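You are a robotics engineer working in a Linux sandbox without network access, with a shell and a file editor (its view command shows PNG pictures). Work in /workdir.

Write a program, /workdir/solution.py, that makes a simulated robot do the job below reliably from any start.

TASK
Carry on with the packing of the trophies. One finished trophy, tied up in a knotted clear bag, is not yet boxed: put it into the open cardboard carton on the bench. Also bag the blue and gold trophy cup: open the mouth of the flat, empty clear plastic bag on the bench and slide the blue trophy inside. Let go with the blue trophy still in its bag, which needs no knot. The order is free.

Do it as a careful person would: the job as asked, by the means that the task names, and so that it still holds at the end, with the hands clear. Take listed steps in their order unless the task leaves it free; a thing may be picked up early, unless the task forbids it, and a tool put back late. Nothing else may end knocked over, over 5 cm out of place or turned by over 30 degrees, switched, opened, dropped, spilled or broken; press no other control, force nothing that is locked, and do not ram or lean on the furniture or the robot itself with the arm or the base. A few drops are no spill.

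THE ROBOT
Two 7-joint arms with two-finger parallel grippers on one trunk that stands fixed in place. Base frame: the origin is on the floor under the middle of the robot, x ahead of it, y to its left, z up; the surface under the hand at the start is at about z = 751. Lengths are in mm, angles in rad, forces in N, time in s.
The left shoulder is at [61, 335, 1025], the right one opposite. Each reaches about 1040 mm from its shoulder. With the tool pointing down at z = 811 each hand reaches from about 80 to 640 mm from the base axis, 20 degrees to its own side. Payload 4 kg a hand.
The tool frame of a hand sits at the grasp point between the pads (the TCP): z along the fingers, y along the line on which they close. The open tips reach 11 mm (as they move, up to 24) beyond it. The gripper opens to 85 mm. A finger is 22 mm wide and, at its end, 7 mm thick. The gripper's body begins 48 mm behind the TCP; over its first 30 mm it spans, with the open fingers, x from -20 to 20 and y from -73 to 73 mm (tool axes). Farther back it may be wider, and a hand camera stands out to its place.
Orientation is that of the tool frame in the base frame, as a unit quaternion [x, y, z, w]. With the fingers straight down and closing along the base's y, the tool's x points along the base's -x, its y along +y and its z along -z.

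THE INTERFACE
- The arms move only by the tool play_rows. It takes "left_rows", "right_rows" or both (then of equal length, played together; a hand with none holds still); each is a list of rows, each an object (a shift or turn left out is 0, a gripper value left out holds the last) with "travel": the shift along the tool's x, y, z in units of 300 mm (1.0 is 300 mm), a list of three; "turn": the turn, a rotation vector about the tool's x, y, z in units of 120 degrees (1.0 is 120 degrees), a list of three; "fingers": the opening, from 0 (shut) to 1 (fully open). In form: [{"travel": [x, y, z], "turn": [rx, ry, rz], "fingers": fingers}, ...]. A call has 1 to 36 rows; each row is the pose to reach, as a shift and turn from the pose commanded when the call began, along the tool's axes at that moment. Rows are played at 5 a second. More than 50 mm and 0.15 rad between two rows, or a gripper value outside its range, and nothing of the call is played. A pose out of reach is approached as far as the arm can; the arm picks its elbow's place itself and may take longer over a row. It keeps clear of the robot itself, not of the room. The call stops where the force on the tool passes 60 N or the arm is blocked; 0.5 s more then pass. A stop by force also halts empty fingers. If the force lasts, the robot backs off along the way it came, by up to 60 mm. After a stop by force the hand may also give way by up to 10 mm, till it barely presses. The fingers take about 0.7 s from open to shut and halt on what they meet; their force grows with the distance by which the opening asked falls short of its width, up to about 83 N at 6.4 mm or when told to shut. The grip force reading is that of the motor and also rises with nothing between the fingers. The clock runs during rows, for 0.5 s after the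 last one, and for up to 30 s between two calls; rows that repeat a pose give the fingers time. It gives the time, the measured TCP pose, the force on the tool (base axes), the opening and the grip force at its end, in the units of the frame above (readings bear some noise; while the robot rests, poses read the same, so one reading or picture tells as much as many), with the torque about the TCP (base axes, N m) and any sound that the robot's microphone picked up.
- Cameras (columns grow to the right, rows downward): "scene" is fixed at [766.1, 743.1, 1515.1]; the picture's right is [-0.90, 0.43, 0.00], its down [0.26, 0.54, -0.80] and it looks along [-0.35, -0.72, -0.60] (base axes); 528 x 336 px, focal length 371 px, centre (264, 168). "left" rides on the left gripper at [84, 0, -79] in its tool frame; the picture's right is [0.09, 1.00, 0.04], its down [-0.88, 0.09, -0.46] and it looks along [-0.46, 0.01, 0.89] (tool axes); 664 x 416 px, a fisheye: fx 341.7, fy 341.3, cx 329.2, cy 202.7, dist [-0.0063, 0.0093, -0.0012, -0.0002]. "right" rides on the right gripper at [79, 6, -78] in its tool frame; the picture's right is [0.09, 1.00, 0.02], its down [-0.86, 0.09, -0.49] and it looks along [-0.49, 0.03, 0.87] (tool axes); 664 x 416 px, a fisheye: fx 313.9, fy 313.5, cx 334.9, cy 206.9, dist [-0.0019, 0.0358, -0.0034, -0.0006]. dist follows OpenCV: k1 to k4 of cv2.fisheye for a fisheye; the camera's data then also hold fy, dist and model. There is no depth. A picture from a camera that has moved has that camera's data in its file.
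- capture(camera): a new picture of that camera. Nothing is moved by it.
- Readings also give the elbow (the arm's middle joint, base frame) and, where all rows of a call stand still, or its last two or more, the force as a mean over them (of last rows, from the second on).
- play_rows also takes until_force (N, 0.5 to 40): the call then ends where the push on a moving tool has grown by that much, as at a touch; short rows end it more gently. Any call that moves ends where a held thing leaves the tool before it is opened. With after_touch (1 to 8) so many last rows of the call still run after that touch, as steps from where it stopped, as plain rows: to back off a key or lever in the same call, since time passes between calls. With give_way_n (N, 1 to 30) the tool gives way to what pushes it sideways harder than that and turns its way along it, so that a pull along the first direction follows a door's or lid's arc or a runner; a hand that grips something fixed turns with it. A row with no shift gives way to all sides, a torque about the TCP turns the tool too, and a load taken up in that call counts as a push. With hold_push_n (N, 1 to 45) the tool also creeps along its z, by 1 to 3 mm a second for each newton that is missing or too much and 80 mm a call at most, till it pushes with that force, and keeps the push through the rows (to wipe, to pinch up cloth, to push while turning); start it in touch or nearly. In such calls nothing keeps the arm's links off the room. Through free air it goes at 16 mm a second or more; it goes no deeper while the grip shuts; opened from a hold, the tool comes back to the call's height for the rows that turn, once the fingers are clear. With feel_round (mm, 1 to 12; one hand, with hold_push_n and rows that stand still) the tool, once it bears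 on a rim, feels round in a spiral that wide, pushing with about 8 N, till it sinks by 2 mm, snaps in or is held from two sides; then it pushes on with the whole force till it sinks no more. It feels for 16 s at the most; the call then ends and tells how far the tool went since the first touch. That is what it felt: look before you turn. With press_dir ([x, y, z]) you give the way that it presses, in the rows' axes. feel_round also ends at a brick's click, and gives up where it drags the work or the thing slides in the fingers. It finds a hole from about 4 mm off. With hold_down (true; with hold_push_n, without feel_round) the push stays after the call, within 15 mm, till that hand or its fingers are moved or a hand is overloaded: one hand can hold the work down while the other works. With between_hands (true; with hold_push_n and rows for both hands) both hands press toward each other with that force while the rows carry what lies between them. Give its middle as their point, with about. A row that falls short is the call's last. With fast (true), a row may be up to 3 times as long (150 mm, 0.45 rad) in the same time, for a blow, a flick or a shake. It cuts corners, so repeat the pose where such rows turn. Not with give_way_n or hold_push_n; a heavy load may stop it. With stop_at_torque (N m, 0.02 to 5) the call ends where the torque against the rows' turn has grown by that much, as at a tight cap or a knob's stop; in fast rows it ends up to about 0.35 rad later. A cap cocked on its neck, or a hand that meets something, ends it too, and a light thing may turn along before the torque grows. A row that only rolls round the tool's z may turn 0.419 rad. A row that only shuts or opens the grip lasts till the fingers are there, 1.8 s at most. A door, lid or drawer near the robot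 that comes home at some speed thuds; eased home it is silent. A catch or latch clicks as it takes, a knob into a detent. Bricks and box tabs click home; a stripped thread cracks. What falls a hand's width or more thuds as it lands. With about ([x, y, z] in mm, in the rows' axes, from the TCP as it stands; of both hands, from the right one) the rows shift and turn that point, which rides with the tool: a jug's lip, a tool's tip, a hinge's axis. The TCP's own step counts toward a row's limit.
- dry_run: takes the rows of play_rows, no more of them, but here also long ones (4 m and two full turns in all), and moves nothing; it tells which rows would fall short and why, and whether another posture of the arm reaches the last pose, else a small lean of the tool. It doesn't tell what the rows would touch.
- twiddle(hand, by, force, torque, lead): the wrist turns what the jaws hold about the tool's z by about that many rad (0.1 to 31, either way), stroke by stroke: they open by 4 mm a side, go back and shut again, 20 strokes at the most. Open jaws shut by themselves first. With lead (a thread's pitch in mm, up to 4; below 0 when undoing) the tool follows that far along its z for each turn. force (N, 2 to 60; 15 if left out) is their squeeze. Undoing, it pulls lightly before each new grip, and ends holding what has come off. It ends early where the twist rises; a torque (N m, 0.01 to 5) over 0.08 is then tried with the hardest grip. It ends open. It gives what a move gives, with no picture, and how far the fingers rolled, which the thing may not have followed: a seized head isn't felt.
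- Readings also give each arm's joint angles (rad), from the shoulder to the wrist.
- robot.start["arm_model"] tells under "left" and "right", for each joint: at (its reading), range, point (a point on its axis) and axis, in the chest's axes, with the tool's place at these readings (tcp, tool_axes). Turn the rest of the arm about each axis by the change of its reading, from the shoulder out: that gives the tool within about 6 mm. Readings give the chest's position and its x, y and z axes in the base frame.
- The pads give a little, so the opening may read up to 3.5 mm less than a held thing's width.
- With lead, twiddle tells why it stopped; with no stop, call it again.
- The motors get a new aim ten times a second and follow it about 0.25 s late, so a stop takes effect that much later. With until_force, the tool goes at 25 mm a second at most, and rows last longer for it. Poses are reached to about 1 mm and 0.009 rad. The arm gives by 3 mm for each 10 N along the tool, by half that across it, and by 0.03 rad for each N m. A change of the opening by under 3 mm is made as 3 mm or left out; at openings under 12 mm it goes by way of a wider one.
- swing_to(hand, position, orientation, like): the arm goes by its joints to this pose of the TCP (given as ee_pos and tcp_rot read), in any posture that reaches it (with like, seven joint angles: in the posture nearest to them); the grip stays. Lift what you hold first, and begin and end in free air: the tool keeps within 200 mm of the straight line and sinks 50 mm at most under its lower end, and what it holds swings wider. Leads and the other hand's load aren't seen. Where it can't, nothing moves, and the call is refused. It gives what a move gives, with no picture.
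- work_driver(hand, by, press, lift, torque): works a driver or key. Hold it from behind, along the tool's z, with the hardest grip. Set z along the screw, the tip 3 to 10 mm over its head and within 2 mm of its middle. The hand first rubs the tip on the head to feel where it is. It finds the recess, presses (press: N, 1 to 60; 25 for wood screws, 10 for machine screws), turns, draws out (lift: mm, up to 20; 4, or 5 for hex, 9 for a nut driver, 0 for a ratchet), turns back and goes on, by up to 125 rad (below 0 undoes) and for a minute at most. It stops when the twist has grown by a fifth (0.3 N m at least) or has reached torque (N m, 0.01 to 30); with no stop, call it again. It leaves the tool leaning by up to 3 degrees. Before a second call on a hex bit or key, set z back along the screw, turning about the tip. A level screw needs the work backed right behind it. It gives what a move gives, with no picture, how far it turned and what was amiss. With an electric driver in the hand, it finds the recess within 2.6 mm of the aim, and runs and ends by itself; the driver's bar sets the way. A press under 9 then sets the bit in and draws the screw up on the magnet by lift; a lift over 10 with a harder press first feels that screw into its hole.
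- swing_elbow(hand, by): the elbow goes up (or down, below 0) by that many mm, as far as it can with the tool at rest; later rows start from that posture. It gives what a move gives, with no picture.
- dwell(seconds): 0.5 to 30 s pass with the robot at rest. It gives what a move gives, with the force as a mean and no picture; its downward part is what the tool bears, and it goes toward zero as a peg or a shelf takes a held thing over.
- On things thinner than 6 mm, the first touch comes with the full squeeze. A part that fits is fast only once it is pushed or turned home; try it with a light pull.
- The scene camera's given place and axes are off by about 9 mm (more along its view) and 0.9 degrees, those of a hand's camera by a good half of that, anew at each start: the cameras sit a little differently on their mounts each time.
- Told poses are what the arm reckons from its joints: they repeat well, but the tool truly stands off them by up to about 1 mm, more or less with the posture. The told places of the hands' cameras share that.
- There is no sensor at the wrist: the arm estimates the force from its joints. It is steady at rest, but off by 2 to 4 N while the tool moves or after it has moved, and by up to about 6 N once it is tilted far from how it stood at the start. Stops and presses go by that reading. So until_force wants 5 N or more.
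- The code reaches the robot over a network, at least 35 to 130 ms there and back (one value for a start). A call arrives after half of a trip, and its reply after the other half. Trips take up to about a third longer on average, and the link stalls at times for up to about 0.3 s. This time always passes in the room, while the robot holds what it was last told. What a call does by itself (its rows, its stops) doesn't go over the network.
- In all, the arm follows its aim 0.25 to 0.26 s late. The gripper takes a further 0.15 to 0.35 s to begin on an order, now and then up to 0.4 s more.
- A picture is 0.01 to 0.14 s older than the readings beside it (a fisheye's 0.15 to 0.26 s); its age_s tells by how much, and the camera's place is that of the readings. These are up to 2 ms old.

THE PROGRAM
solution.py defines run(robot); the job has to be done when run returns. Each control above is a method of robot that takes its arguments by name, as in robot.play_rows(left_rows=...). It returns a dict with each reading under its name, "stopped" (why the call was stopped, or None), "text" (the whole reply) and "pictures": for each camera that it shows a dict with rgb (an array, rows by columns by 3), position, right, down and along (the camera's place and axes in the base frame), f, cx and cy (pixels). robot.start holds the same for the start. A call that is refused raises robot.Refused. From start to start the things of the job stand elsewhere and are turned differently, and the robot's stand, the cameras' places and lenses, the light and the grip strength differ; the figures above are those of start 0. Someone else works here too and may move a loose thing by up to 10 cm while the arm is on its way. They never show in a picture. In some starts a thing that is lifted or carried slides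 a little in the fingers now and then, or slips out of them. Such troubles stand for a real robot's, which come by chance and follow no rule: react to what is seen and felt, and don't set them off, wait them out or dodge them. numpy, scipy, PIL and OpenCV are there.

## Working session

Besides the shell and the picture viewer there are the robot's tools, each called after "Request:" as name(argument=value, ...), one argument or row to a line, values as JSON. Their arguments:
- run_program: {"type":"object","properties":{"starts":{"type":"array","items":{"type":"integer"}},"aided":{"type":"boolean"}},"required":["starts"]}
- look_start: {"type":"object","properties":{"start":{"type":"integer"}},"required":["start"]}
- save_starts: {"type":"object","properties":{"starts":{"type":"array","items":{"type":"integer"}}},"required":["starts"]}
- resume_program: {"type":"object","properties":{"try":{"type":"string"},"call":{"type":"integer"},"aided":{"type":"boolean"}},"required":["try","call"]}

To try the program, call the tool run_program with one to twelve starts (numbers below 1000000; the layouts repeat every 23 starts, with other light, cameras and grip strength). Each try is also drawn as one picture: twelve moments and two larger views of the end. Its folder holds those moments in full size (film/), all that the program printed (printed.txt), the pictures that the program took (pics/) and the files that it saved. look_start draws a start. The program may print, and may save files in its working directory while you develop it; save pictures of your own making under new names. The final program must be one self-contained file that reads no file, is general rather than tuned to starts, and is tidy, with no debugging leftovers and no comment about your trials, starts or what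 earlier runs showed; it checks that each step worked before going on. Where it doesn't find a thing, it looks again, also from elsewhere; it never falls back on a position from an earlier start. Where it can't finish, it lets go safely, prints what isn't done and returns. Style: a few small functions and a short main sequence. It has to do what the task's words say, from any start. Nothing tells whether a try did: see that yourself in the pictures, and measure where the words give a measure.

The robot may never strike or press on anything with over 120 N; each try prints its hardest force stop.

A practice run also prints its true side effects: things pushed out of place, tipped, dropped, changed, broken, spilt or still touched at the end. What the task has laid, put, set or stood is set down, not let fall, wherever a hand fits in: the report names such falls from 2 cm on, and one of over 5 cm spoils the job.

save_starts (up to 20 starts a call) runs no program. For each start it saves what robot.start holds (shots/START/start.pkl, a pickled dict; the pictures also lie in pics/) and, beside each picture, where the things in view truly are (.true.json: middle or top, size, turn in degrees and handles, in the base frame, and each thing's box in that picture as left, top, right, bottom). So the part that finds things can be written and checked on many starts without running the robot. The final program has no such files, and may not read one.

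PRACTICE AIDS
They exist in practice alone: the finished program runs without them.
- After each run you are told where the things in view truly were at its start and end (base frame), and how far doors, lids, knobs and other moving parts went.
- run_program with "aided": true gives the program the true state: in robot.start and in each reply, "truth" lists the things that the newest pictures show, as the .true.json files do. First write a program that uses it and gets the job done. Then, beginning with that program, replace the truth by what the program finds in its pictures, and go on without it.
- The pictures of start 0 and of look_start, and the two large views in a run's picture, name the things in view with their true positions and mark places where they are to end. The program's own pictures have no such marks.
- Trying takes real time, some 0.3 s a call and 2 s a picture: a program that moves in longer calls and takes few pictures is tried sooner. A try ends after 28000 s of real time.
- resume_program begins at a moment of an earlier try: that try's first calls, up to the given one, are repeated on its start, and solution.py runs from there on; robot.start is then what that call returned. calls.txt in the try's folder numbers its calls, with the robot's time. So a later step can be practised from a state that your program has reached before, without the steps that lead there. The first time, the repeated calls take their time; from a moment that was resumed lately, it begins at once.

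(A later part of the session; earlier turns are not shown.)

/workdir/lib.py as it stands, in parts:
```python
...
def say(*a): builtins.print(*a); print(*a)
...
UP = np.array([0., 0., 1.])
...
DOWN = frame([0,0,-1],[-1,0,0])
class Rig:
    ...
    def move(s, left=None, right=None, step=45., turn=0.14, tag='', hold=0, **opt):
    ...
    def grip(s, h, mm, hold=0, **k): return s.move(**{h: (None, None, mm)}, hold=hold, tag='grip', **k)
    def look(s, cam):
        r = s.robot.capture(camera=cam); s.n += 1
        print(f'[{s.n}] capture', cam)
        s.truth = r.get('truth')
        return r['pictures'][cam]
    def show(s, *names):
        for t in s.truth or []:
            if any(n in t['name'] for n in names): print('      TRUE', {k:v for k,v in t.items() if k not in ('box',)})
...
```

View /workdir/v/a.png

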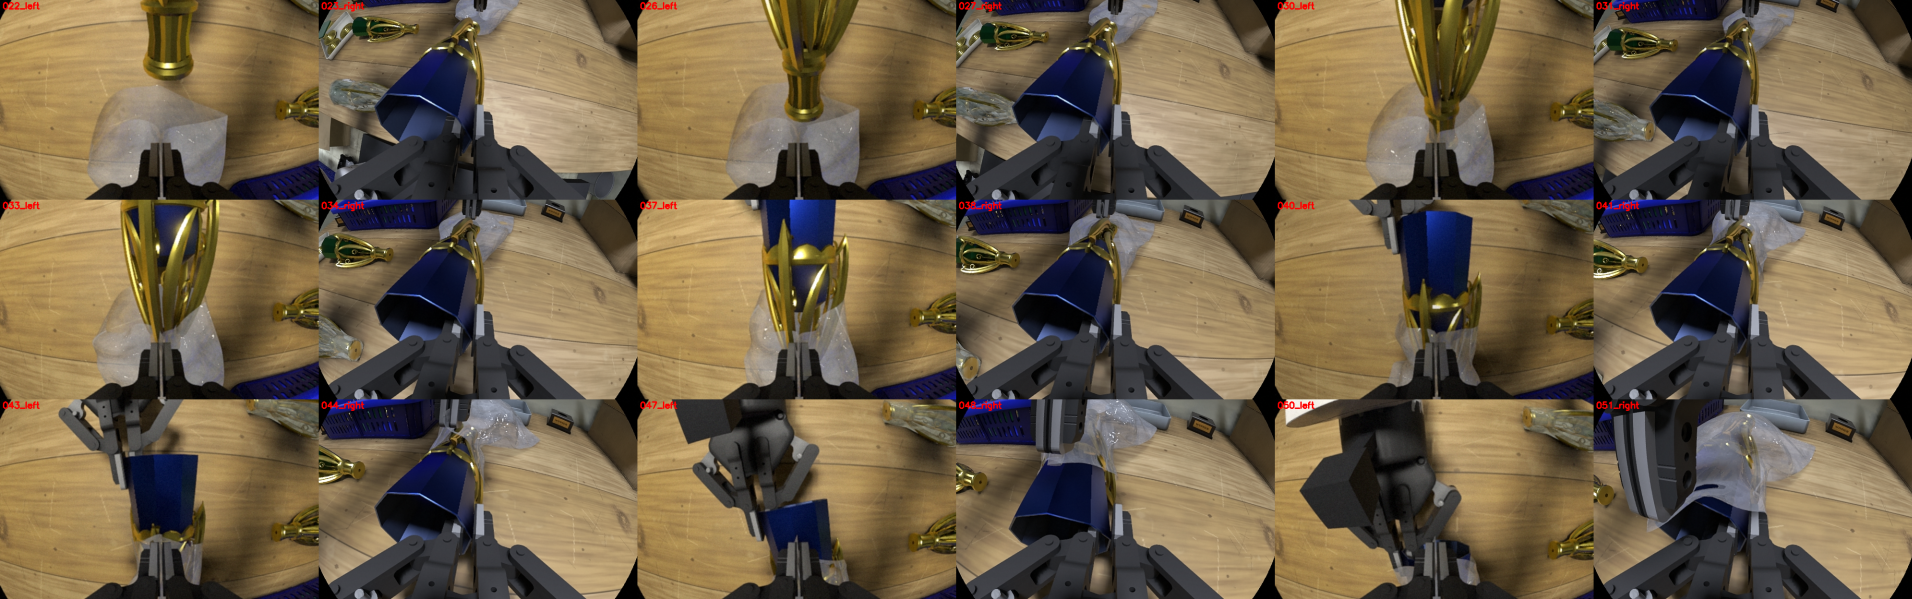

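View /workdir/v/s.png

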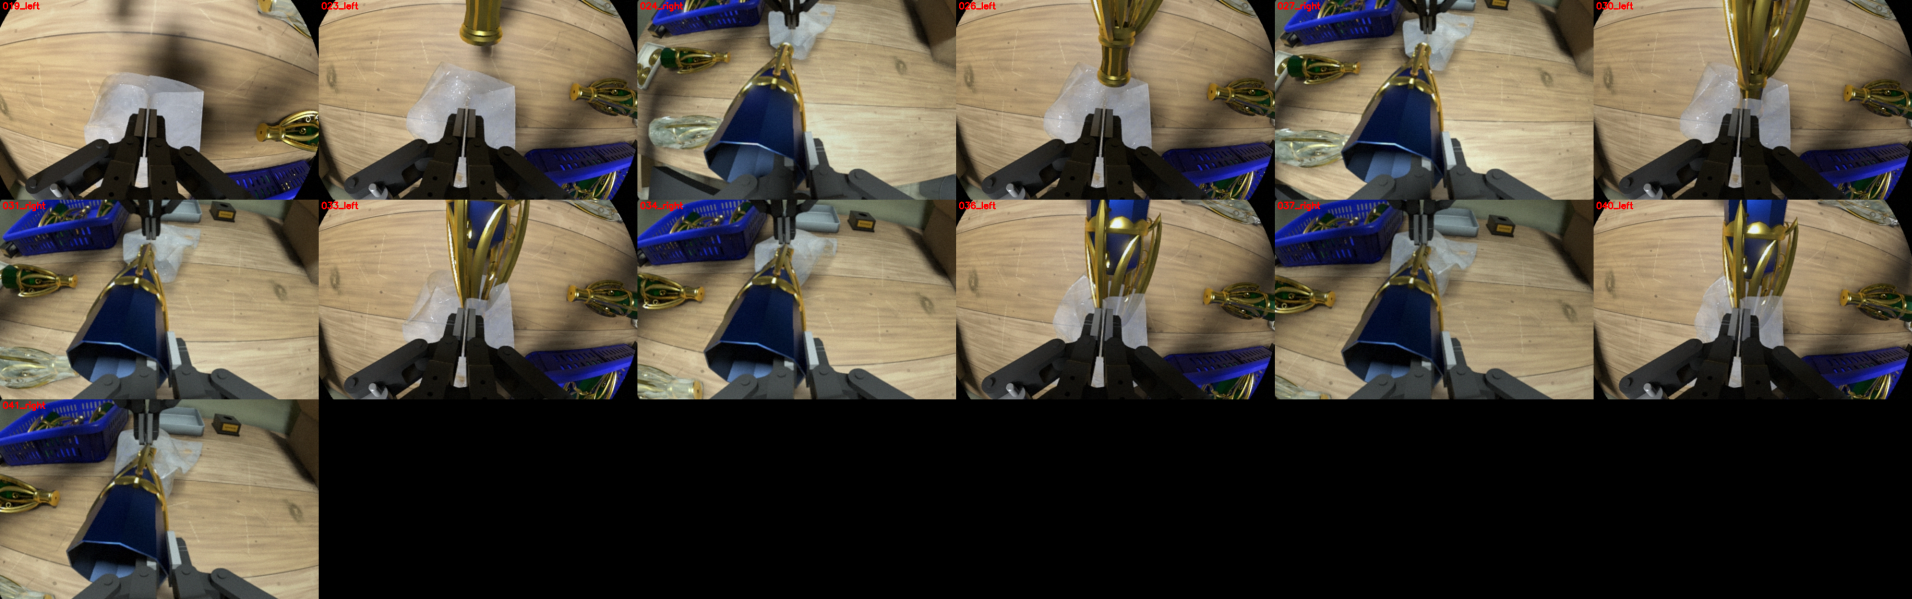

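```bash
cd /workdir && ls && cat lib.py && cat e9.py
```

```text
cz.py
e1.py
e10.py
e2.py
e3.py
e4.py
e5.py
e6.py
e7.py
e8.py
e9.py
kin.py
lib.py
pics
runs
sh.py
shots
solution.py
start0
t1.py
t2.py
tools.py
v
zoom.py
import numpy as np, cv2, time, pickle
from scipy.spatial.transform import Rotation as Rot
np.set_printoptions(precision=1, suppress=True, linewidth=160)
import builtins
def say(*a): builtins.print(*a); print(*a)
def print(*a):
    with open('log.txt','a') as f: builtins.print(*a,file=f)
UP = np.array([0., 0., 1.])
def unit(v):
    v = np.asarray(v, float); return v/np.linalg.norm(v)
def frame(z, x):
    z = unit(z); x = np.asarray(x, float); x = unit(x - z*(x@z))
    return np.column_stack([x, np.cross(z, x), z])
def rotz(deg): return Rot.from_euler('z', deg, degrees=True).as_matrix()
def rot(axis, deg): return Rot.from_rotvec(unit(axis)*np.radians(deg)).as_matrix()
DOWN = frame([0,0,-1],[-1,0,0])
class Rig:
    def __init__(s, robot):
        s.robot = robot; s.last = robot.start; s.cmd = {}; s.n = 0; s.t0 = time.time(); s.shots=[]
        for h in ('left','right'): s.sync(h)
    def pose(s, h):
        return np.array(s.last[h+'_ee_pos']), Rot.from_quat(s.last[h+'_tcp_rot']).as_matrix()
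    def sync(s, h): s.cmd[h] = s.pose(h)
    def log(s, tag, hands):
        r = s.last
        for h in hands:
            print(f"[{s.n}] t={r['time']:.1f} rt={time.time()-s.t0:.0f} {tag} {h[0]} p={r[h+'_ee_pos']} err={np.array(r[h+'_ee_pos'])-s.cmd[h][0]} F={r[h+'_ft_force']} T={r[h+'_wrist_torque']} o={r[h+'_opening']} g={r[h+'_finger_force']} stop={r['stopped']}")
    def move(s, left=None, right=None, step=45., turn=0.14, tag='', hold=0, **opt):
        goals = {h: g for h, g in (('left', left), ('right', right)) if g is not None}
        n = 1; plan = {}
        for h, g in goals.items():
            p0, R0 = s.cmd[h]
            p = p0 if g[0] is None else np.asarray(g[0], float); R = R0 if g[1] is None else g[1]
            w = Rot.from_matrix(R0.T@R).as_rotvec()
            n = max(n, int(np.ceil(np.linalg.norm(p-p0)/step)), int(np.ceil(np.linalg.norm(w)/turn)))
            plan[h] = (p0, R0, p, w, g[2] if len(g) > 2 else None)
        paths = {h: [(p0+(p-p0)*u, R0@Rot.from_rotvec(w*u).as_matrix(), f) for u in list(np.arange(1, n+1)/n)+[1]*hold] for h, (p0, R0, p, w, f) in plan.items()}
        return s.play(paths, tag, **opt)
    def play(s, paths, tag='', **opt):
        n = len(next(iter(paths.values())))
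        for i in range(0, n, 36):
            args = {}
            for h, path in paths.items():
                p0, R0 = s.cmd[h]; rows = []
                for p, R, f in path[i:i+36]:
                    row = {'travel': (R0.T@(p-p0)/300).tolist(), 'turn': (Rot.from_matrix(R0.T@R).as_rotvec()/np.radians(120)).tolist()}
                    if f is not None: row['fingers'] = float(np.clip(f/85, 0, 1))
                    rows.append(row)
                args[h+'_rows'] = rows
            s.last = s.robot.play_rows(**args, **opt); s.n += 1
            for h, path in paths.items(): s.cmd[h] = path[i:i+36][-1][:2]
            s.log(tag, paths)
            extra=[l for l in s.last['text'].split('\n') if not l.startswith(('left_','right_','time','chest','left joints','right joints'))]
            if extra: print('     ', ' | '.join(extra)[:500])
            for h in paths:
                if s.last['stopped'] or opt.get('hold_push_n') or opt.get('give_way_n') or np.linalg.norm(s.pose(h)[0]-s.cmd[h][0])>6: s.sync(h)
            if s.last['stopped']: break
        return s.last
    def grip(s, h, mm, hold=0, **k): return s.move(**{h: (None, None, mm)}, hold=hold, tag='grip', **k)
    def look(s, cam):
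        r = s.robot.capture(camera=cam); s.n += 1
        print(f'[{s.n}] capture', cam)
        s.truth = r.get('truth')
        return r['pictures'][cam]
    def show(s, *names):
        for t in s.truth or []:
            if any(n in t['name'] for n in names): print('      TRUE', {k:v for k,v in t.items() if k not in ('box',)})
def thing(T, name, pick=None):
    L=[t for t in T if t['name']==name]
    return min(L,key=pick) if pick else L[0]
class Chain:
    def __init__(s, start, side):
        m = start['arm_model'][side]
        A = np.array(start['chest axes']).T; o = np.array(start['chest position'])
        s.at = np.array(m['at']); s.lim = np.array(m['range'])
        s.pt = np.array(m['point'])@A.T+o; s.ax = np.array([unit(a) for a in m['axis']])@A.T
        s.tcp = A@np.array(m['tcp'])+o; s.R = Rot.from_quat(start[side+'_tcp_rot']).as_matrix()
    def fk(s, q):
        Rs = Rot.from_rotvec(s.ax*(np.asarray(q)-s.at)[:, None]).as_matrix()
        R = np.eye(3); t = np.zeros(3); P = []; W = []
        for i in range(7):
            P.append(R@s.pt[i]+t); W.append(R@s.ax[i])
            t = t+R@(s.pt[i]-Rs[i]@s.pt[i]); R = R@Rs[i]
        return R@s.tcp+t, R@s.R, np.array(P), np.array(W)
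    def ik(s, p, R, q0, pull=None, it=60):
        q = np.array(q0, float)
        for i in range(it):
            pp, RR, P, W = s.fk(q)
            e = np.r_[(p-pp)/300, Rot.from_matrix(R@RR.T).as_rotvec()]
            J = np.vstack([np.cross(W, pp-P).T/300, W.T])
            Ji = J.T@np.linalg.inv(J@J.T+1e-3*np.eye(6))
            d = Ji@e
            if pull is not None and i<it-15: d += (np.eye(7)-Ji@J)@(pull-q)*0.3
            elif np.abs(e).max()<1e-4: break
            q = np.clip(q+d*min(1, 0.4/np.abs(d).max()), s.lim[:, 0], s.lim[:, 1])
        return q, np.linalg.norm(e)
OUT = frame([0,0,-1],[1,0,0])
def aim(yaw, pitch, roll=0):
    "tool pointing along yaw, pitch deg below level, camera on top"
    return rotz(yaw)@rot([0,1,0],pitch-90)@OUT@rotz(roll)
def swing(g, h, p, R, seed=None):
    c = Chain(g.robot.start, h) if 'arm_model' in g.robot.start else None
    p=np.array(p,float)
    if seed is None:
        sg = 1 if h=='right' else -1
        w = p-R[:,2]*310
        seed = np.array([sg*np.arctan2(w[1]+330*sg, w[0]-60), .4, 0, 1.5, 0, 1.2, 0])
    q, e = c.ik(p, R, seed, pull=np.array(seed))
    try:
        g.last = g.robot.swing_to(hand=h, position=p.tolist(), orientation=Rot.from_matrix(R).as_quat().tolist(), like=q.tolist())
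    except g.robot.Refused as ex:
        print('REFUSED', ex, np.round(q,2).tolist(), e); g.n+=1; return False
    g.n += 1; g.cmd[h]=(p,R); g.log('swing', [h]); print('      like',np.round(q,2).tolist(), round(e,3), 'got', g.last[h+'_joint angles']); g.sync(h)
    return True
def bagframe(T, zt):
    C = np.array(thing(T,'clear plastic bag')['corners']); C=C[np.argsort(C[:,0])]; m = (C[0]+C[1])/2; m[2]=zt
    a = unit((C[2]+C[3]-C[1]-C[0])*[1,1,0]); return m, a, np.cross(UP,a)
def watch(g,m):
    swing(g,'right',[350,-60,m[2]+300],aim(15,60,180),seed=[1.2,0.3,0,2,0,1,2.5])
    g.move(right=(m+[-130,-20,90], aim(10,38,180)))
def project(c,P):
    d=np.asarray(P,float)-c['position']; x,y,z=d@c['right'],d@c['down'],d@c['along']
    if 'dist' not in c: return np.stack([c['cx']+c['f']*x/z,c['cy']+c['f']*y/z],-1)
    r=np.hypot(x,y)+1e-9; t=np.arctan2(r,z); k=c['dist']; t=t*(1+k[0]*t**2+k[1]*t**4+k[2]*t**6+k[3]*t**8)
    return np.stack([c['cx']+c['f']*t*x/r,c['cy']+c['fy']*t*y/r],-1)
def trophy_truth(c,T):
    t=thing(T,'trophy cup',lambda t:t['centre'][0]); o=np.array(t['centre']); k=t['size'][2]/227
    i,j=np.meshgrid(np.arange(-150,150.),np.arange(-150,150.)); P=o+np.dstack([i,j,0*i+8*k])
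    im=cv2.remap(c['rgb'],project(c,P).astype(np.float32),None,cv2.INTER_LINEAR).astype(float)
    M=(im[...,2]>1.3*im[...,0]+5)&(np.hypot(i,j)>75*k)&(np.hypot(i,j)<100*k)
    return o,np.degrees(np.arctan2(-j[M].mean(),-i[M].mean())),k
def pinch(g,zt,k,tries=((36,4,14),(36,4,14),(44,4,14))):
    for op, f, d in tries:
        m,a,b = bagframe(g.truth,zt); R=frame(-UP,-a)
        q = m+a*d
        g.move(left=(q+[0,0,50], R, op*k),hold=2)
        g.move(left=(q+[0,0,28], R))
        r0=g.move(left=(None,None), hold=4, hold_push_n=f)
        r=g.grip('left',0,hold=1, hold_push_n=f)
        say('pinch',op,f,round(k,2),r['left_ft_force'],r['left_opening'],r['left_finger_force'],round(time.time()-g.t0))
        r=g.move(left=(q+[0,0,80], R), step=15)
        g.look('left')
        if r['left_opening']>0.7: break
    return q,a,b,R
def tro(g): return thing(g.truth,'trophy cup',lambda t:np.hypot(t['centre'][0]-450,t['centre'][1]+50))
def run(robot):
    g = Rig(robot); g.truth = T = robot.start['truth']
    zt = thing(T,'packing carton')['foot_top_z'][0]
    m,a,b = bagframe(T,zt)
    c,yaw,k = trophy_truth(robot.start['pictures']['right'],T); L=227*k
    F=aim(yaw,5); u = F[:,2]; rim = c-u*L/2; side=np.cross(UP,u)
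    R = aim(yaw+6,20); p = rim - side*30*k + R[:,2]*10+UP*7
    relR=F.T@R; relp=F.T@(p-rim)
    swing(g,'right',[330,-200,zt+350],aim(20,90))
    g.move(left=(m+[20,0,100], DOWN), right=([380,-340,zt+250],aim(90,60)))
    g.move(right=(p-R[:,2]*80+[0,0,30],R,24))
    g.move(right=(p-R[:,2]*55,R,24))
    g.move(right=(p,R),step=10)
    r=g.grip('right',0,hold=2); say(r['right_opening'],r['right_finger_force'])
    g.move(right=(p+[0,0,120],R),step=25)
    ya=np.degrees(np.arctan2(a[1],a[0]))
    def hand(M,s,pitch,f=None):
        F=aim(ya,pitch); return (M+F[:,2]*(s-L)+F@relp, F@relR, f)
    g.move(right=hand(m+[-50,-60,120],-40,55),step=30,turn=0.1)
    q,a,b,RL=pinch(g,zt,k,((42,4,14),)*3)
    say(repr(dict(zt=zt,k=k,q=q.tolist(),a=a.tolist(),ya=ya,relp=relp.tolist(),relq=Rot.from_matrix(relR).as_quat().tolist())))
    def lip(h,fwd,lean):
        RR=rot(b,lean)@RL; return (q+a*fwd+UP*h-RR[:,2]*24, RR, None)
    def state(s):
        pitch=np.interp(s,[-40,0,60,130,L+35],[33,25,15,8,5]); h=np.interp(s,[0,100,L+35],[110,120,110]); fwd=np.interp(s,[0,100,L+35],[60,60,10])
        off=np.interp(s,[0,60,150],[30,30,47*k]); F=aim(ya,pitch)
        M=q+a*fwd+UP*h-F[:,0]*off-F[:,2]*22
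        return lip(h,fwd,np.interp(s,[0,L],[10,22])), hand(M,s,pitch)
    g.move(left=state(-40)[0],step=15)
    g.move(right=state(-40)[1],step=20)
    g.look('left'); g.look('right'); say(g.n,tro(g))
    S=[-40,0,40,80,120,160,200,L,L+35]
    for s0,s1 in zip(S,S[1:]):
        P=[state(s) for s in np.linspace(s0,s1,6)[1:]]
        r=g.play({'left':[x[0] for x in P],'right':[x[1] for x in P]})
        g.look('left'); g.look('right')
        say(round(s1),r['left_opening'],r['left_ft_force'],r['right_opening'],r['right_ft_force'],r['stopped'],round(time.time()-g.t0))
        if r['left_ft_force'][0]>10: break
```

```bash
cd /workdir && cat tools.py sh.py zoom.py cz.py; ls runs; ls shots/0 shots/0/pics; cat shots/0/pics/*scene*.true.json
```

```text
import pickle, json, numpy as np, cv2
from PIL import Image
def load(s): return pickle.load(open(f'/workdir/shots/{s}/start.pkl','rb'))
def truth(s):
    out=[]
    for c in ('scene','right','left'):
        for t in json.load(open(f'/workdir/shots/{s}/pics/000_{c}.true.json'))['things']:
            if not any(o['name']==t['name'] and o['centre']==t['centre'] for o in out): out.append(t)
    return out
def sheet(ims,cols,path,scale=1):
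    h=max(i.shape[0] for i in ims); w=max(i.shape[1] for i in ims)
    rows=(len(ims)+cols-1)//cols
    S=np.zeros((rows*h,cols*w,3),np.uint8)
    for k,i in enumerate(ims):
        if i.ndim==2: i=np.dstack([i]*3)
        S[k//cols*h:k//cols*h+i.shape[0],k%cols*w:k%cols*w+i.shape[1]]=i[...,:3]
    if scale!=1: S=cv2.resize(S,None,fx=scale,fy=scale,interpolation=cv2.INTER_CUBIC if scale>1 else cv2.INTER_AREA)
    Image.fromarray(S).save(path)
import glob, os
def project(c,P):
    d=np.asarray(P,float)-c['position']; x,y,z=d@c['right'],d@c['down'],d@c['along']
    if 'dist' not in c: return np.stack([c['cx']+c['f']*x/z,c['cy']+c['f']*y/z],-1)
    r=np.hypot(x,y)+1e-9; t=np.arctan2(r,z); k=c['dist']; t=t*(1+k[0]*t**2+k[1]*t**4+k[2]*t**6+k[3]*t**8)
    return np.stack([c['cx']+c['f']*t*x/r,c['cy']+c['fy']*t*y/r],-1)
def rundir(r): return sorted(glob.glob('/workdir/runs/'+(f'{r:03d}' if isinstance(r,int) else r)+'*'))[-1] if r!='last' else sorted(glob.glob('/workdir/runs/*'))[-1]
def loadf(f):
    c={k:(np.array(v) if isinstance(v,list) else v) for k,v in json.load(open(f[:-3]+'json')).items()}; c['rgb']=np.array(Image.open(f).convert('RGB')); c['file']=f; return c
def pic(r,n): return loadf(sorted(glob.glob(f'{rundir(r)}/pics/{n:03d}*.png'))[0])
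def pics(r): return [loadf(f) for f in sorted(glob.glob(f'{rundir(r)}/pics/*.png')) if not os.path.basename(f).startswith('000')]
def ortho(c,o,u,v,w,h,res=1.):
    i,j=np.meshgrid((np.arange(int(w/res))-w/res/2)*res,(np.arange(int(h/res))-h/res/2)*res)
    P=np.asarray(o,float)+i[...,None]*np.asarray(u)+j[...,None]*np.asarray(v)
    return cv2.remap(c['rgb'],project(c,P).astype(np.float32),None,cv2.INTER_CUBIC)
def grid(im,res,step=20):
    im=im.copy(); h,w=im.shape[:2]
    for k in range(-50,50):
        x=int(w/2+k*step/res); y=int(h/2+k*step/res)
        if 0<=x<w: im[::3,x]=(255,0,0) if k%5==0 else (0,200,200)
        if 0<=y<h: im[y,::3]=(255,0,0) if k%5==0 else (0,200,200)
    return im
import sys,glob,os
from tools import *
run=sorted(glob.glob('runs/'+sys.argv[1]+'*'))[-1] if sys.argv[1]!='last' else sorted(glob.glob('runs/*'))[-1]
fs=sorted(glob.glob(run+'/pics/*.png'))
fs=[f for f in fs if not os.path.basename(f).startswith('000')]
cols=int(sys.argv[2]) if len(sys.argv)>2 else 3
if len(sys.argv)>3 and sys.argv[3]!='all': fs=eval('fs['+sys.argv[3]+']') if ':' in sys.argv[3] else [fs[int(i)] for i in sys.argv[3].split(',')]
sc=float(sys.argv[4]) if len(sys.argv)>4 else 1
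ims=[]
for f in fs:
    im=np.array(Image.open(f).convert('RGB')); cv2.putText(im,os.path.basename(f)[:-4],(5,18),0,0.6,(255,0,0),2); ims.append(im)
sheet(ims,cols,'v/s.png',sc); print(run,len(fs))
import sys,glob
from tools import *
run=sorted(glob.glob('runs/'+sys.argv[1]+'*'))[-1] if sys.argv[1]!='last' else sorted(glob.glob('runs/*'))[-1]
ims=[]
for a in sys.argv[3:]:
    n,x,y,w=a.split(','); x,y,w=int(x),int(y),int(w)
    im=Image.open(sorted(glob.glob(f'{run}/pics/{int(n):03d}*.png'))[0]).convert('RGB')
    ims.append(np.array(im.crop((x-w//2,y-w*3//8,x+w//2,y+w*3//8)).resize((640,480),Image.BICUBIC)))
sheet(ims,int(sys.argv[2]),'v/s.png')
import sys
from tools import *
# usage: runs cols dx,dy,dz(from mouth) size_mm [slice]
runs=[]
for r in sys.argv[1].split('+'):
    if r=='last': r=os.path.basename(rundir('last'))[:3]
    runs+=sorted(glob.glob('runs/'+r+'*'))
S=float(sys.argv[4]); cols=int(sys.argv[2]); W=min(480,1800//cols); ims=[]
for run in runs:
    T=truth(int(run.split('start')[1].split('_')[0])%23); C=np.array([t for t in T if 'plastic' in t['name']][0]['corners']); P=(C[1]+C[2])/2+eval(sys.argv[3])
    fs=[f for f in sorted(glob.glob(run+'/pics/*.png')) if not os.path.basename(f).startswith('000')]
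    if len(sys.argv)>5: fs=eval('fs['+sys.argv[5]+']')
    for f in fs:
        c=loadf(f); u,v=project(c,P); w=min(664,c['f']*2*np.arctan(S/2/np.linalg.norm(P-c['position'])))
        H=c['rgb'].shape[0]; v=np.clip(v,min(w*3/8,H/2),max(H-w*3/8,H/2))
        im=np.array(Image.fromarray(c['rgb']).crop((int(u-w/2),int(v-w*3/8),int(u+w/2),int(v+w*3/8))).resize((W,W*3//4),Image.BICUBIC))
        if c['down'][2]>0.3: im=im[::-1,::-1].copy()
        cv2.putText(im,run.split('start')[1]+' '+os.path.basename(f)[:-4],(5,14),0,0.45,(255,0,0),1); ims.append(im)
    while len(ims)%cols: ims.append(np.zeros_like(ims[0]))
sheet(ims,cols,'v/s.png')
003_start0
004_start0
005_start0
006_start0
007_start0
008_start0
009_start0
010_start20
011_start12
011_start14
011_start20
012_start14
013_start14
014_start14
015_start14
016_start14
016_start20
shots/0:
pics
start.pkl

shots/0/pics:
000_left.json
000_left.png
000_left.true.json
000_right.json
000_right.png
000_right.true.json
000_scene.json
000_scene.png
000_scene.true.json
{"time_s": 0.0, "things": [{"name": "knotted trophy pack", "centre": [357.0, 290.0, 775.0], "size": [87.0, 88.0, 247.0], "yaw": 10.0, "tilt": 85, "foot_top_z": [705.0, 845.0], "box": [297, 226, 378, 303]}, {"name": "packing carton", "centre": [704.0, -302.0, 822.0], "size": [293.0, 283.0, 142.0], "yaw": -83.0, "tilt": 0, "foot_top_z": [751.0, 893.0], "box": [77, 108, 200, 217]}, {"name": "trophy cup", "centre": [397.0, -217.0, 783.0], "size": [84.0, 88.0, 227.0], "yaw": 104.0, "tilt": 85, "foot_top_z": [731.0, 836.0], "box": [213, 132, 257, 182]}, {"name": "clear plastic bag", "centre": [660.0, 24.0, 753.0], "corners": [[823.0, 90.0, 755.0], [512.0, 111.0, 752.0], [498.0, -49.0, 753.0], [809.0, -70.0, 755.0]], "top_z": 760.0, "box": [120, 203, 243, 277]}, {"name": "packing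 carton near flap", "centre": [512.0, -327.0, 944.0], "handles": [[465.0, -333.0, 983.0]], "moves": "turns", "axis": [0.13, -0.99, 0.0], "pivot": [565.0, -320.0, 899.0], "now": 140.3, "shut_open": [0.0, 140.0], "box": [158, 76, 223, 143]}, {"name": "packing carton left flap", "centre": [680.0, -118.0, 952.0], "handles": [[676.0, -84.0, 1002.0]], "moves": "turns", "axis": [-0.99, -0.13, 0.0], "pivot": [685.0, -159.0, 895.0], "now": 125.1, "shut_open": [0.0, 125.0], "box": [95, 125, 200, 179]}, {"name": "trophy cup", "centre": [584.0, 314.0, 783.0], "size": [84.0, 88.0, 227.0], "yaw": -104.0, "tilt": 85, "foot_top_z": [731.0, 836.0], "box": [230, 266, 283, 336]}]}
```

View /workdir/start0/pics/000_scene.png

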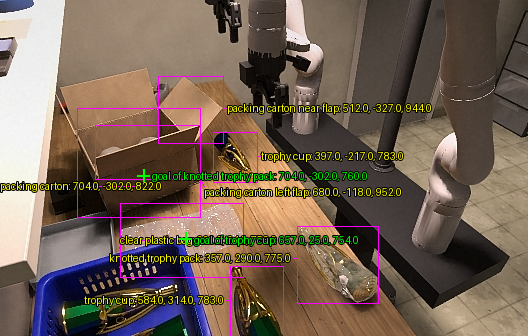

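```bash
cd /workdir && python sh.py 016_start14 3 -6: 1 && cat runs/016_start14/printed.txt && tail -20 runs/016_start14/log.txt && tail -5 runs/016_start14/calls.txt; ls runs/016_start14 runs/016_start14/film
```

```text
runs/016_start14 6
7.2 24.8
pinch 42 4 1.12 [-1.3, -0.3, 3.8] 1.5 6.1 66
{'zt': 855.0, 'k': 1.118942731277533, 'q': [503.98531062853226, 82.64116037265478, 855.0], 'a': [0.9989507591808753, 0.04579716947534099, 0.0], 'ya': np.float64(2.6249026404811415), 'relp': [4.380685889380309, 32.45829823506225, 8.997886605512893], 'relq': [0.05109538510878955, -0.13034731060999627, -0.011327574164304192, 0.9900861206485413]}
18 {'name': 'trophy cup', 'centre': [395.0, 80.0, 1047.0], 'size': [94.0, 99.0, 254.0], 'yaw': -17.0, 'tilt': 55, 'foot_top_z': [929.0, 1166.0]}
0 1.5 [-0.2, -0.5, 0.5] 7.2 [1.0, 1.6, -1.1] None 117
40 1.5 [-0.5, 1.3, 1.9] 7.2 [0.2, 0.1, -1.4] None 147
80 1.5 [0.1, 0.3, 0.1] 7.2 [0.3, 1.9, -3.3] None 181
120 1.5 [1.1, 0.9, -0.2] 7.2 [-0.8, 2.4, -4.2] None 200
160 1.5 [0.1, -0.1, 1.0] 7.2 [1.0, 1.0, -1.3] None 217
200 1.5 [6.4, 1.9, 1.0] 7.2 [-5.9, 1.6, -1.6] None 233
254 1.5 [3.5, 2.7, -0.7] 8.7 [-6.5, -0.2, -3.4] None 253
289 1.5 [-0.3, 1.3, 0.2] 7.2 [0.6, 2.8, -2.4] None 269
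[31] t=54.1 rt=214  l p=[555.4, 85.1, 992.6] err=[ 0.1  0.1 -2.1] F=[0.1, -0.1, 1.0] T=[0.36, -0.32, -0.01] o=1.5 g=5.6 stop=None
[31] t=54.1 rt=214  r p=[438.1, 46.0, 937.9] err=[ 0.8 -1.1  0. ] F=[1.0, 1.0, -1.3] T=[-0.09, 0.03, -0.02] o=7.2 g=24.9 stop=None
[32] capture left
[33] capture right
160 1.5 [0.1, -0.1, 1.0] 7.2 [1.0, 1.0, -1.3] None 217
[34] t=55.8 rt=230  l p=[547.7, 85.5, 990.5] err=[ 2.2  1.  -1.8] F=[6.4, 1.9, 1.0] T=[0.1, -0.1, 0.14] o=1.5 g=6.2 stop=None
[34] t=55.8 rt=230  r p=[464.6, 48.7, 928.6] err=[-2.3  0.3 -1. ] F=[-5.9, 1.6, -1.6] T=[-0.34, -0.07, -0.09] o=7.2 g=24.6 stop=None
[35] capture left
[36] capture right
200 1.5 [6.4, 1.9, 1.0] 7.2 [-5.9, 1.6, -1.6] None 233
[37] t=58.0 rt=250  l p=[534.5, 86.5, 988.1] err=[ 2.3  2.6 -1. ] F=[3.5, 2.7, -0.7] T=[0.31, -0.36, 0.03] o=1.5 g=24.8 stop=None
[37] t=58.0 rt=250  r p=[505.4, 48.8, 918.5] err=[-1.6 -1.5 -1.7] F=[-6.5, -0.2, -3.4] T=[-0.15, -0.4, -0.01] o=8.7 g=24.6 stop=None
[38] capture left
[39] capture right
254 1.5 [3.5, 2.7, -0.7] 8.7 [-6.5, -0.2, -3.4] None 253
[40] t=59.7 rt=266  l p=[522.7, 83.8, 984.6] err=[-0.3  0.3 -2.7] F=[-0.3, 1.3, 0.2] T=[0.1, -0.08, 0.13] o=1.5 g=24.7 stop=None
[40] t=59.7 rt=266  r p=[534.0, 50.9, 915.4] err=[ 0.8 -0.6  0.3] F=[0.6, 2.8, -2.4] T=[-0.21, -0.13, -0.18] o=7.2 g=24.5 stop=None
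[41] capture left
[42] capture right
289 1.5 [-0.3, 1.3, 0.2] 7.2 [0.6, 2.8, -2.4] None 269
38 58.0 s capture
39 58.1 s capture
40 59.7 s play_rows
41 59.8 s capture
42 59.8 s capture
runs/016_start14:
calls.txt
film
film.png
log.txt
pics
printed.txt
solution.py

runs/016_start14/film:
00_0s.png
01_9s.png
02_14s.png
03_20s.png
04_26s.png
05_34s.png
06_34s.png
07_39s.png
08_45s.png
09_52s.png
10_58s.png
11_60s.png
```

View /workdir/v/s.png

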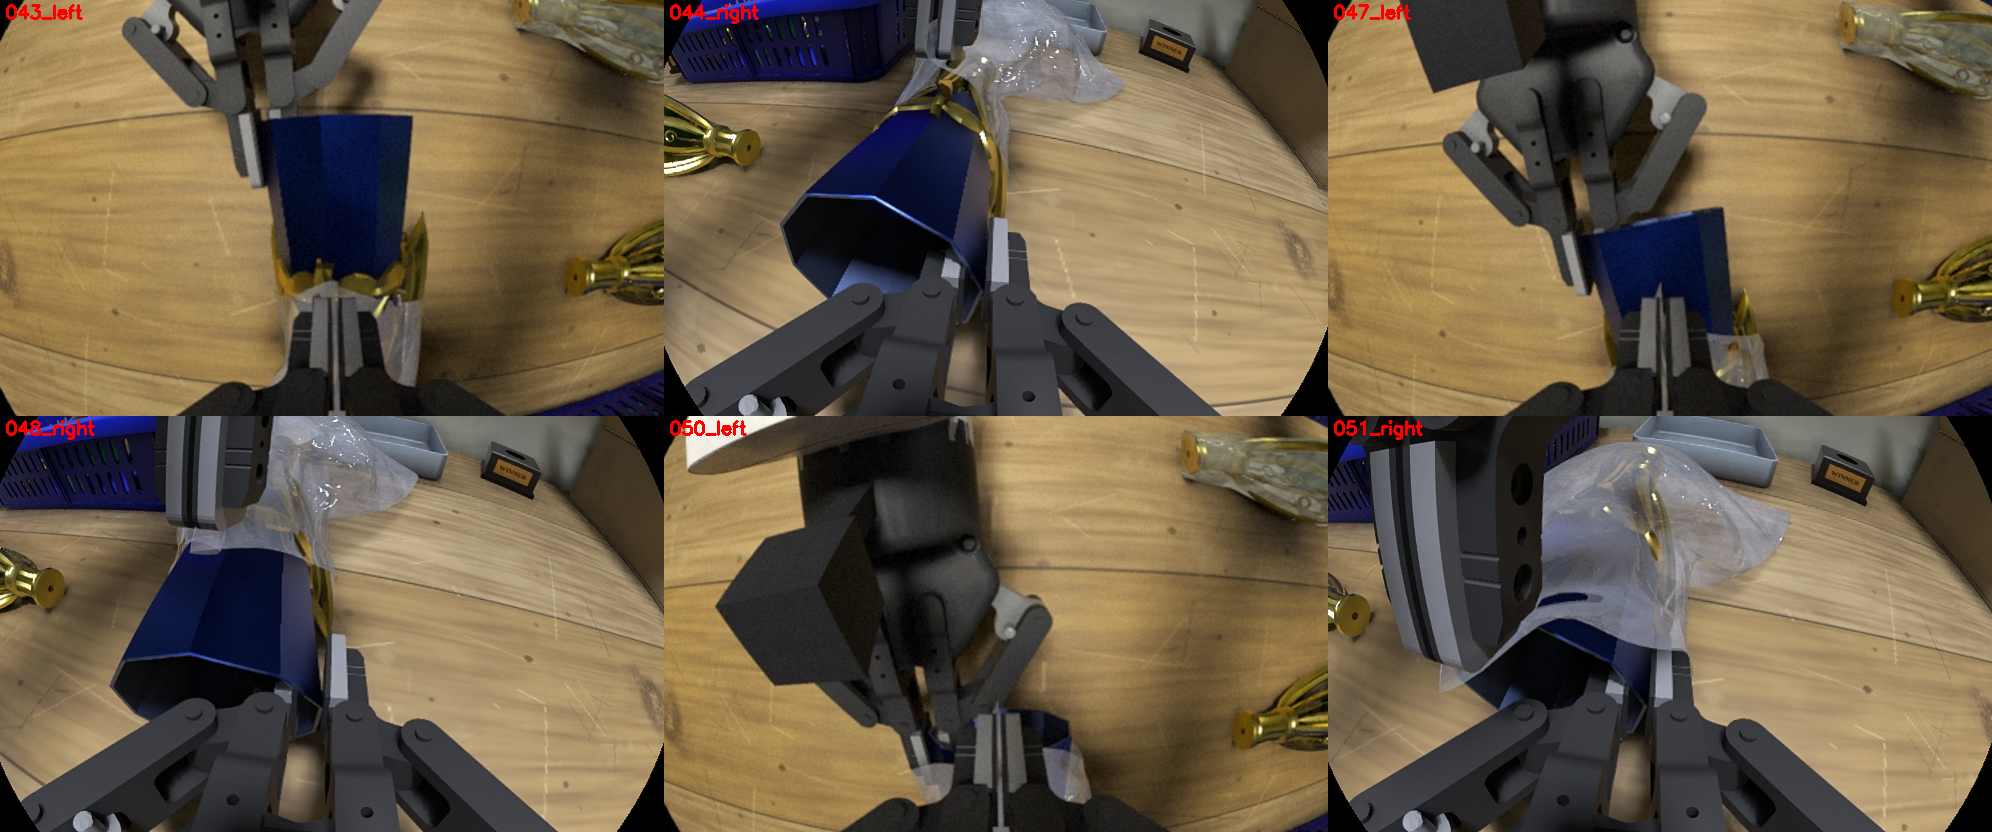

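View /workdir/runs/016_start14/film.png

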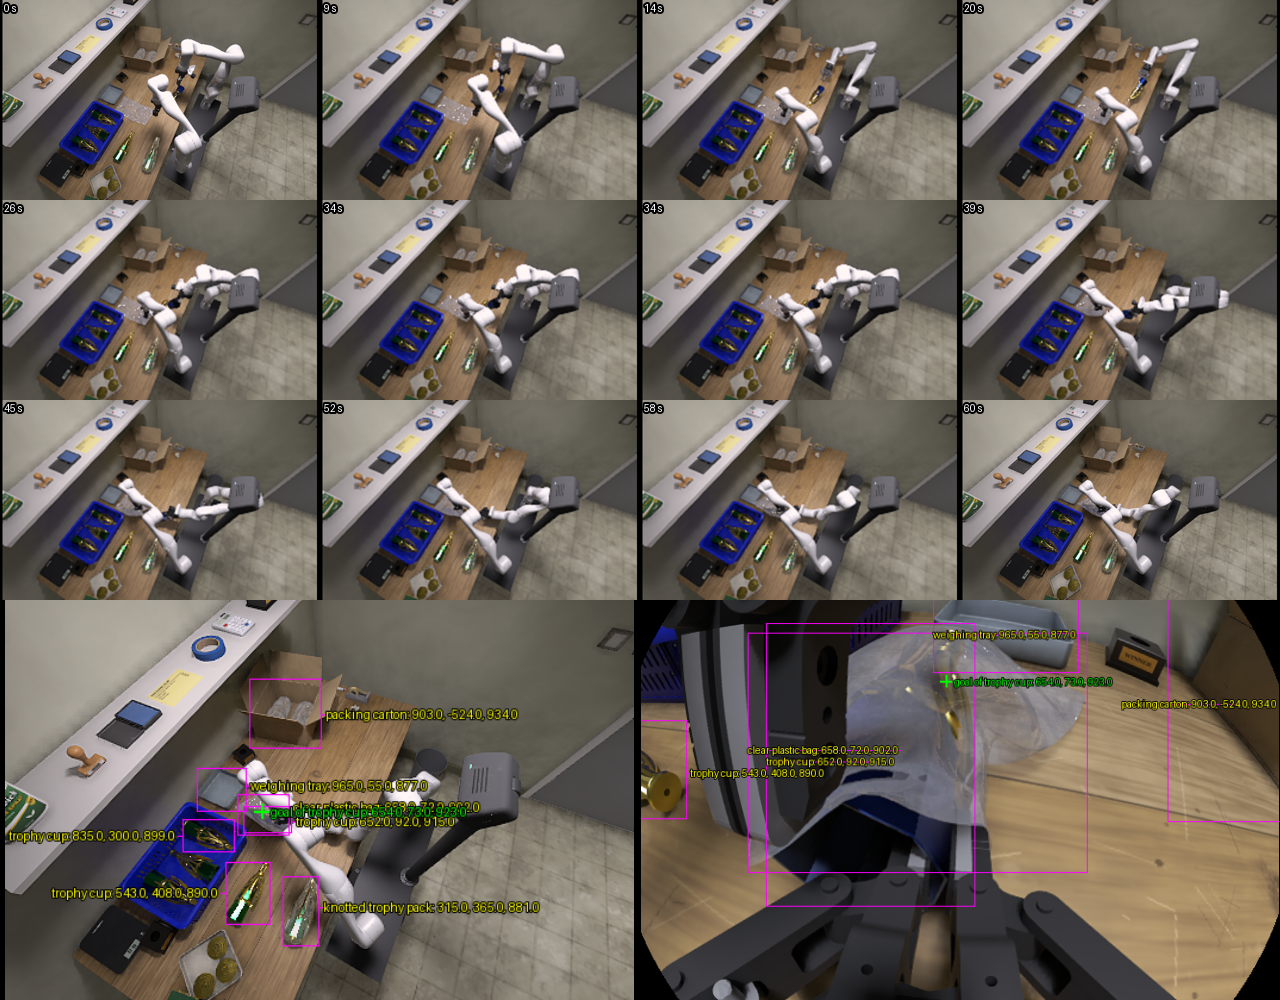

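```bash
cd /workdir && cat > e11.py <<'EOF'
D={'zt': 855.0, 'k': 1.118942731277533, 'q': [503.98531062853226, 82.64116037265478, 855.0], 'a': [0.9989507591808753, 0.04579716947534099, 0.0], 'ya': 2.6249026404811415, 'relp': [4.380685889380309, 32.45829823506225, 8.997886605512893], 'relq': [0.05109538510878955, -0.13034731060999627, -0.011327574164304192, 0.9900861206485413]}
def run(robot):
    g=Rig(robot); zt=D['zt']; k=D['k']; a=np.array(D['a']); b=np.cross(UP,a); q=np.array(D['q'])
    def st(t): r=g.last; say(t,r['left_opening'],r['left_ft_force'],r['right_opening'],r['right_ft_force'],r['stopped'],round(time.time()-g.t0))
    pl,RL=g.cmd['left']; pr,RR=g.cmd['right']
    g.move(left=(pl-a*10-UP*8,RL),right=(pr+a*15-UP*8,RR),step=8); st('deeper')
    g.look('right'); g.look('scene')
    g.grip('right',22,hold=2); st('open')
    pr,RR=g.cmd['right']
    g.move(right=(pr-RR[:,2]*70,RR),step=12); st('out')
    g.look('right'); g.look('left'); g.show('bag','trophy cup')
    g.move(right=(pr-RR[:,2]*120+b*30,RR),step=20); st('out')
    g.look('right'); g.look('left'); g.look('scene')
    g.grip('left',30,hold=2); st('open left')
    pl,RL=g.cmd['left']
    g.move(left=(pl+UP*100,RL),step=20)
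    g.look('right'); g.look('scene')
    g.move(left=(q+a*150+UP*250,DOWN))
    g.look('left'); g.show('bag','trophy cup')
EOF
cat lib.py e11.py > solution.py
```

```text
(no output)
```

Request:
resume_program(
  try="016_start14",
  call=42,
  aided=true,
)

```text
start 14: the program ran to its end; ended at 71 s after 17 calls; force stops 0; side effects: none; picture: runs/017_start14/film.png
truly, at the start (base frame, mm): knotted trophy pack middle [315.0, 365.0, 881.0], turned 11.0 degrees; packing carton middle [903.0, -524.0, 934.0], turned -78.0 degrees; trophy cup middle [364.0, -211.0, 890.0], turned 73.0 degrees; clear plastic bag middle [664.0, 95.0, 857.0]
truly, at the end (base frame, mm): knotted trophy pack middle [315.0, 365.0, 881.0], turned 11.0 degrees; packing carton middle [903.0, -524.0, 934.0], turned -78.0 degrees; trophy cup middle [657.0, 95.0, 891.0], turned 19.0 degrees; clear plastic bag middle [646.0, 77.0, 889.0]; trophy cup middle [543.0, 408.0, 890.0], turned -78.0 degrees; trophy cup middle [835.0, 300.0, 899.0], turned 163.0 degrees
truly, parts that move: packing carton near flap turns from 0 (shut) to 140 (open) degrees: 140.3 at the start, 140.3 to 140.3 on the way, 140.3 at the end
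deeper 1.5 [-0.2, 0.7, 0.3] 6.9 [-0.6, 2.3, -1.9] None 9
open 1.5 [0.0, 0.8, -0.2] 21.9 [-0.6, 2.6, -1.2] None 23
out 1.5 [-0.7, -0.2, 0.6] 21.9 [0.7, 2.2, -1.1] None 37
out 1.5 [-1.4, 0.4, 0.9] 21.9 [0.1, 1.5, -0.9] None 47
open left 29.7 [-1.4, 0.5, 1.0] 21.9 [-0.3, 1.6, -1.2] None 58
```

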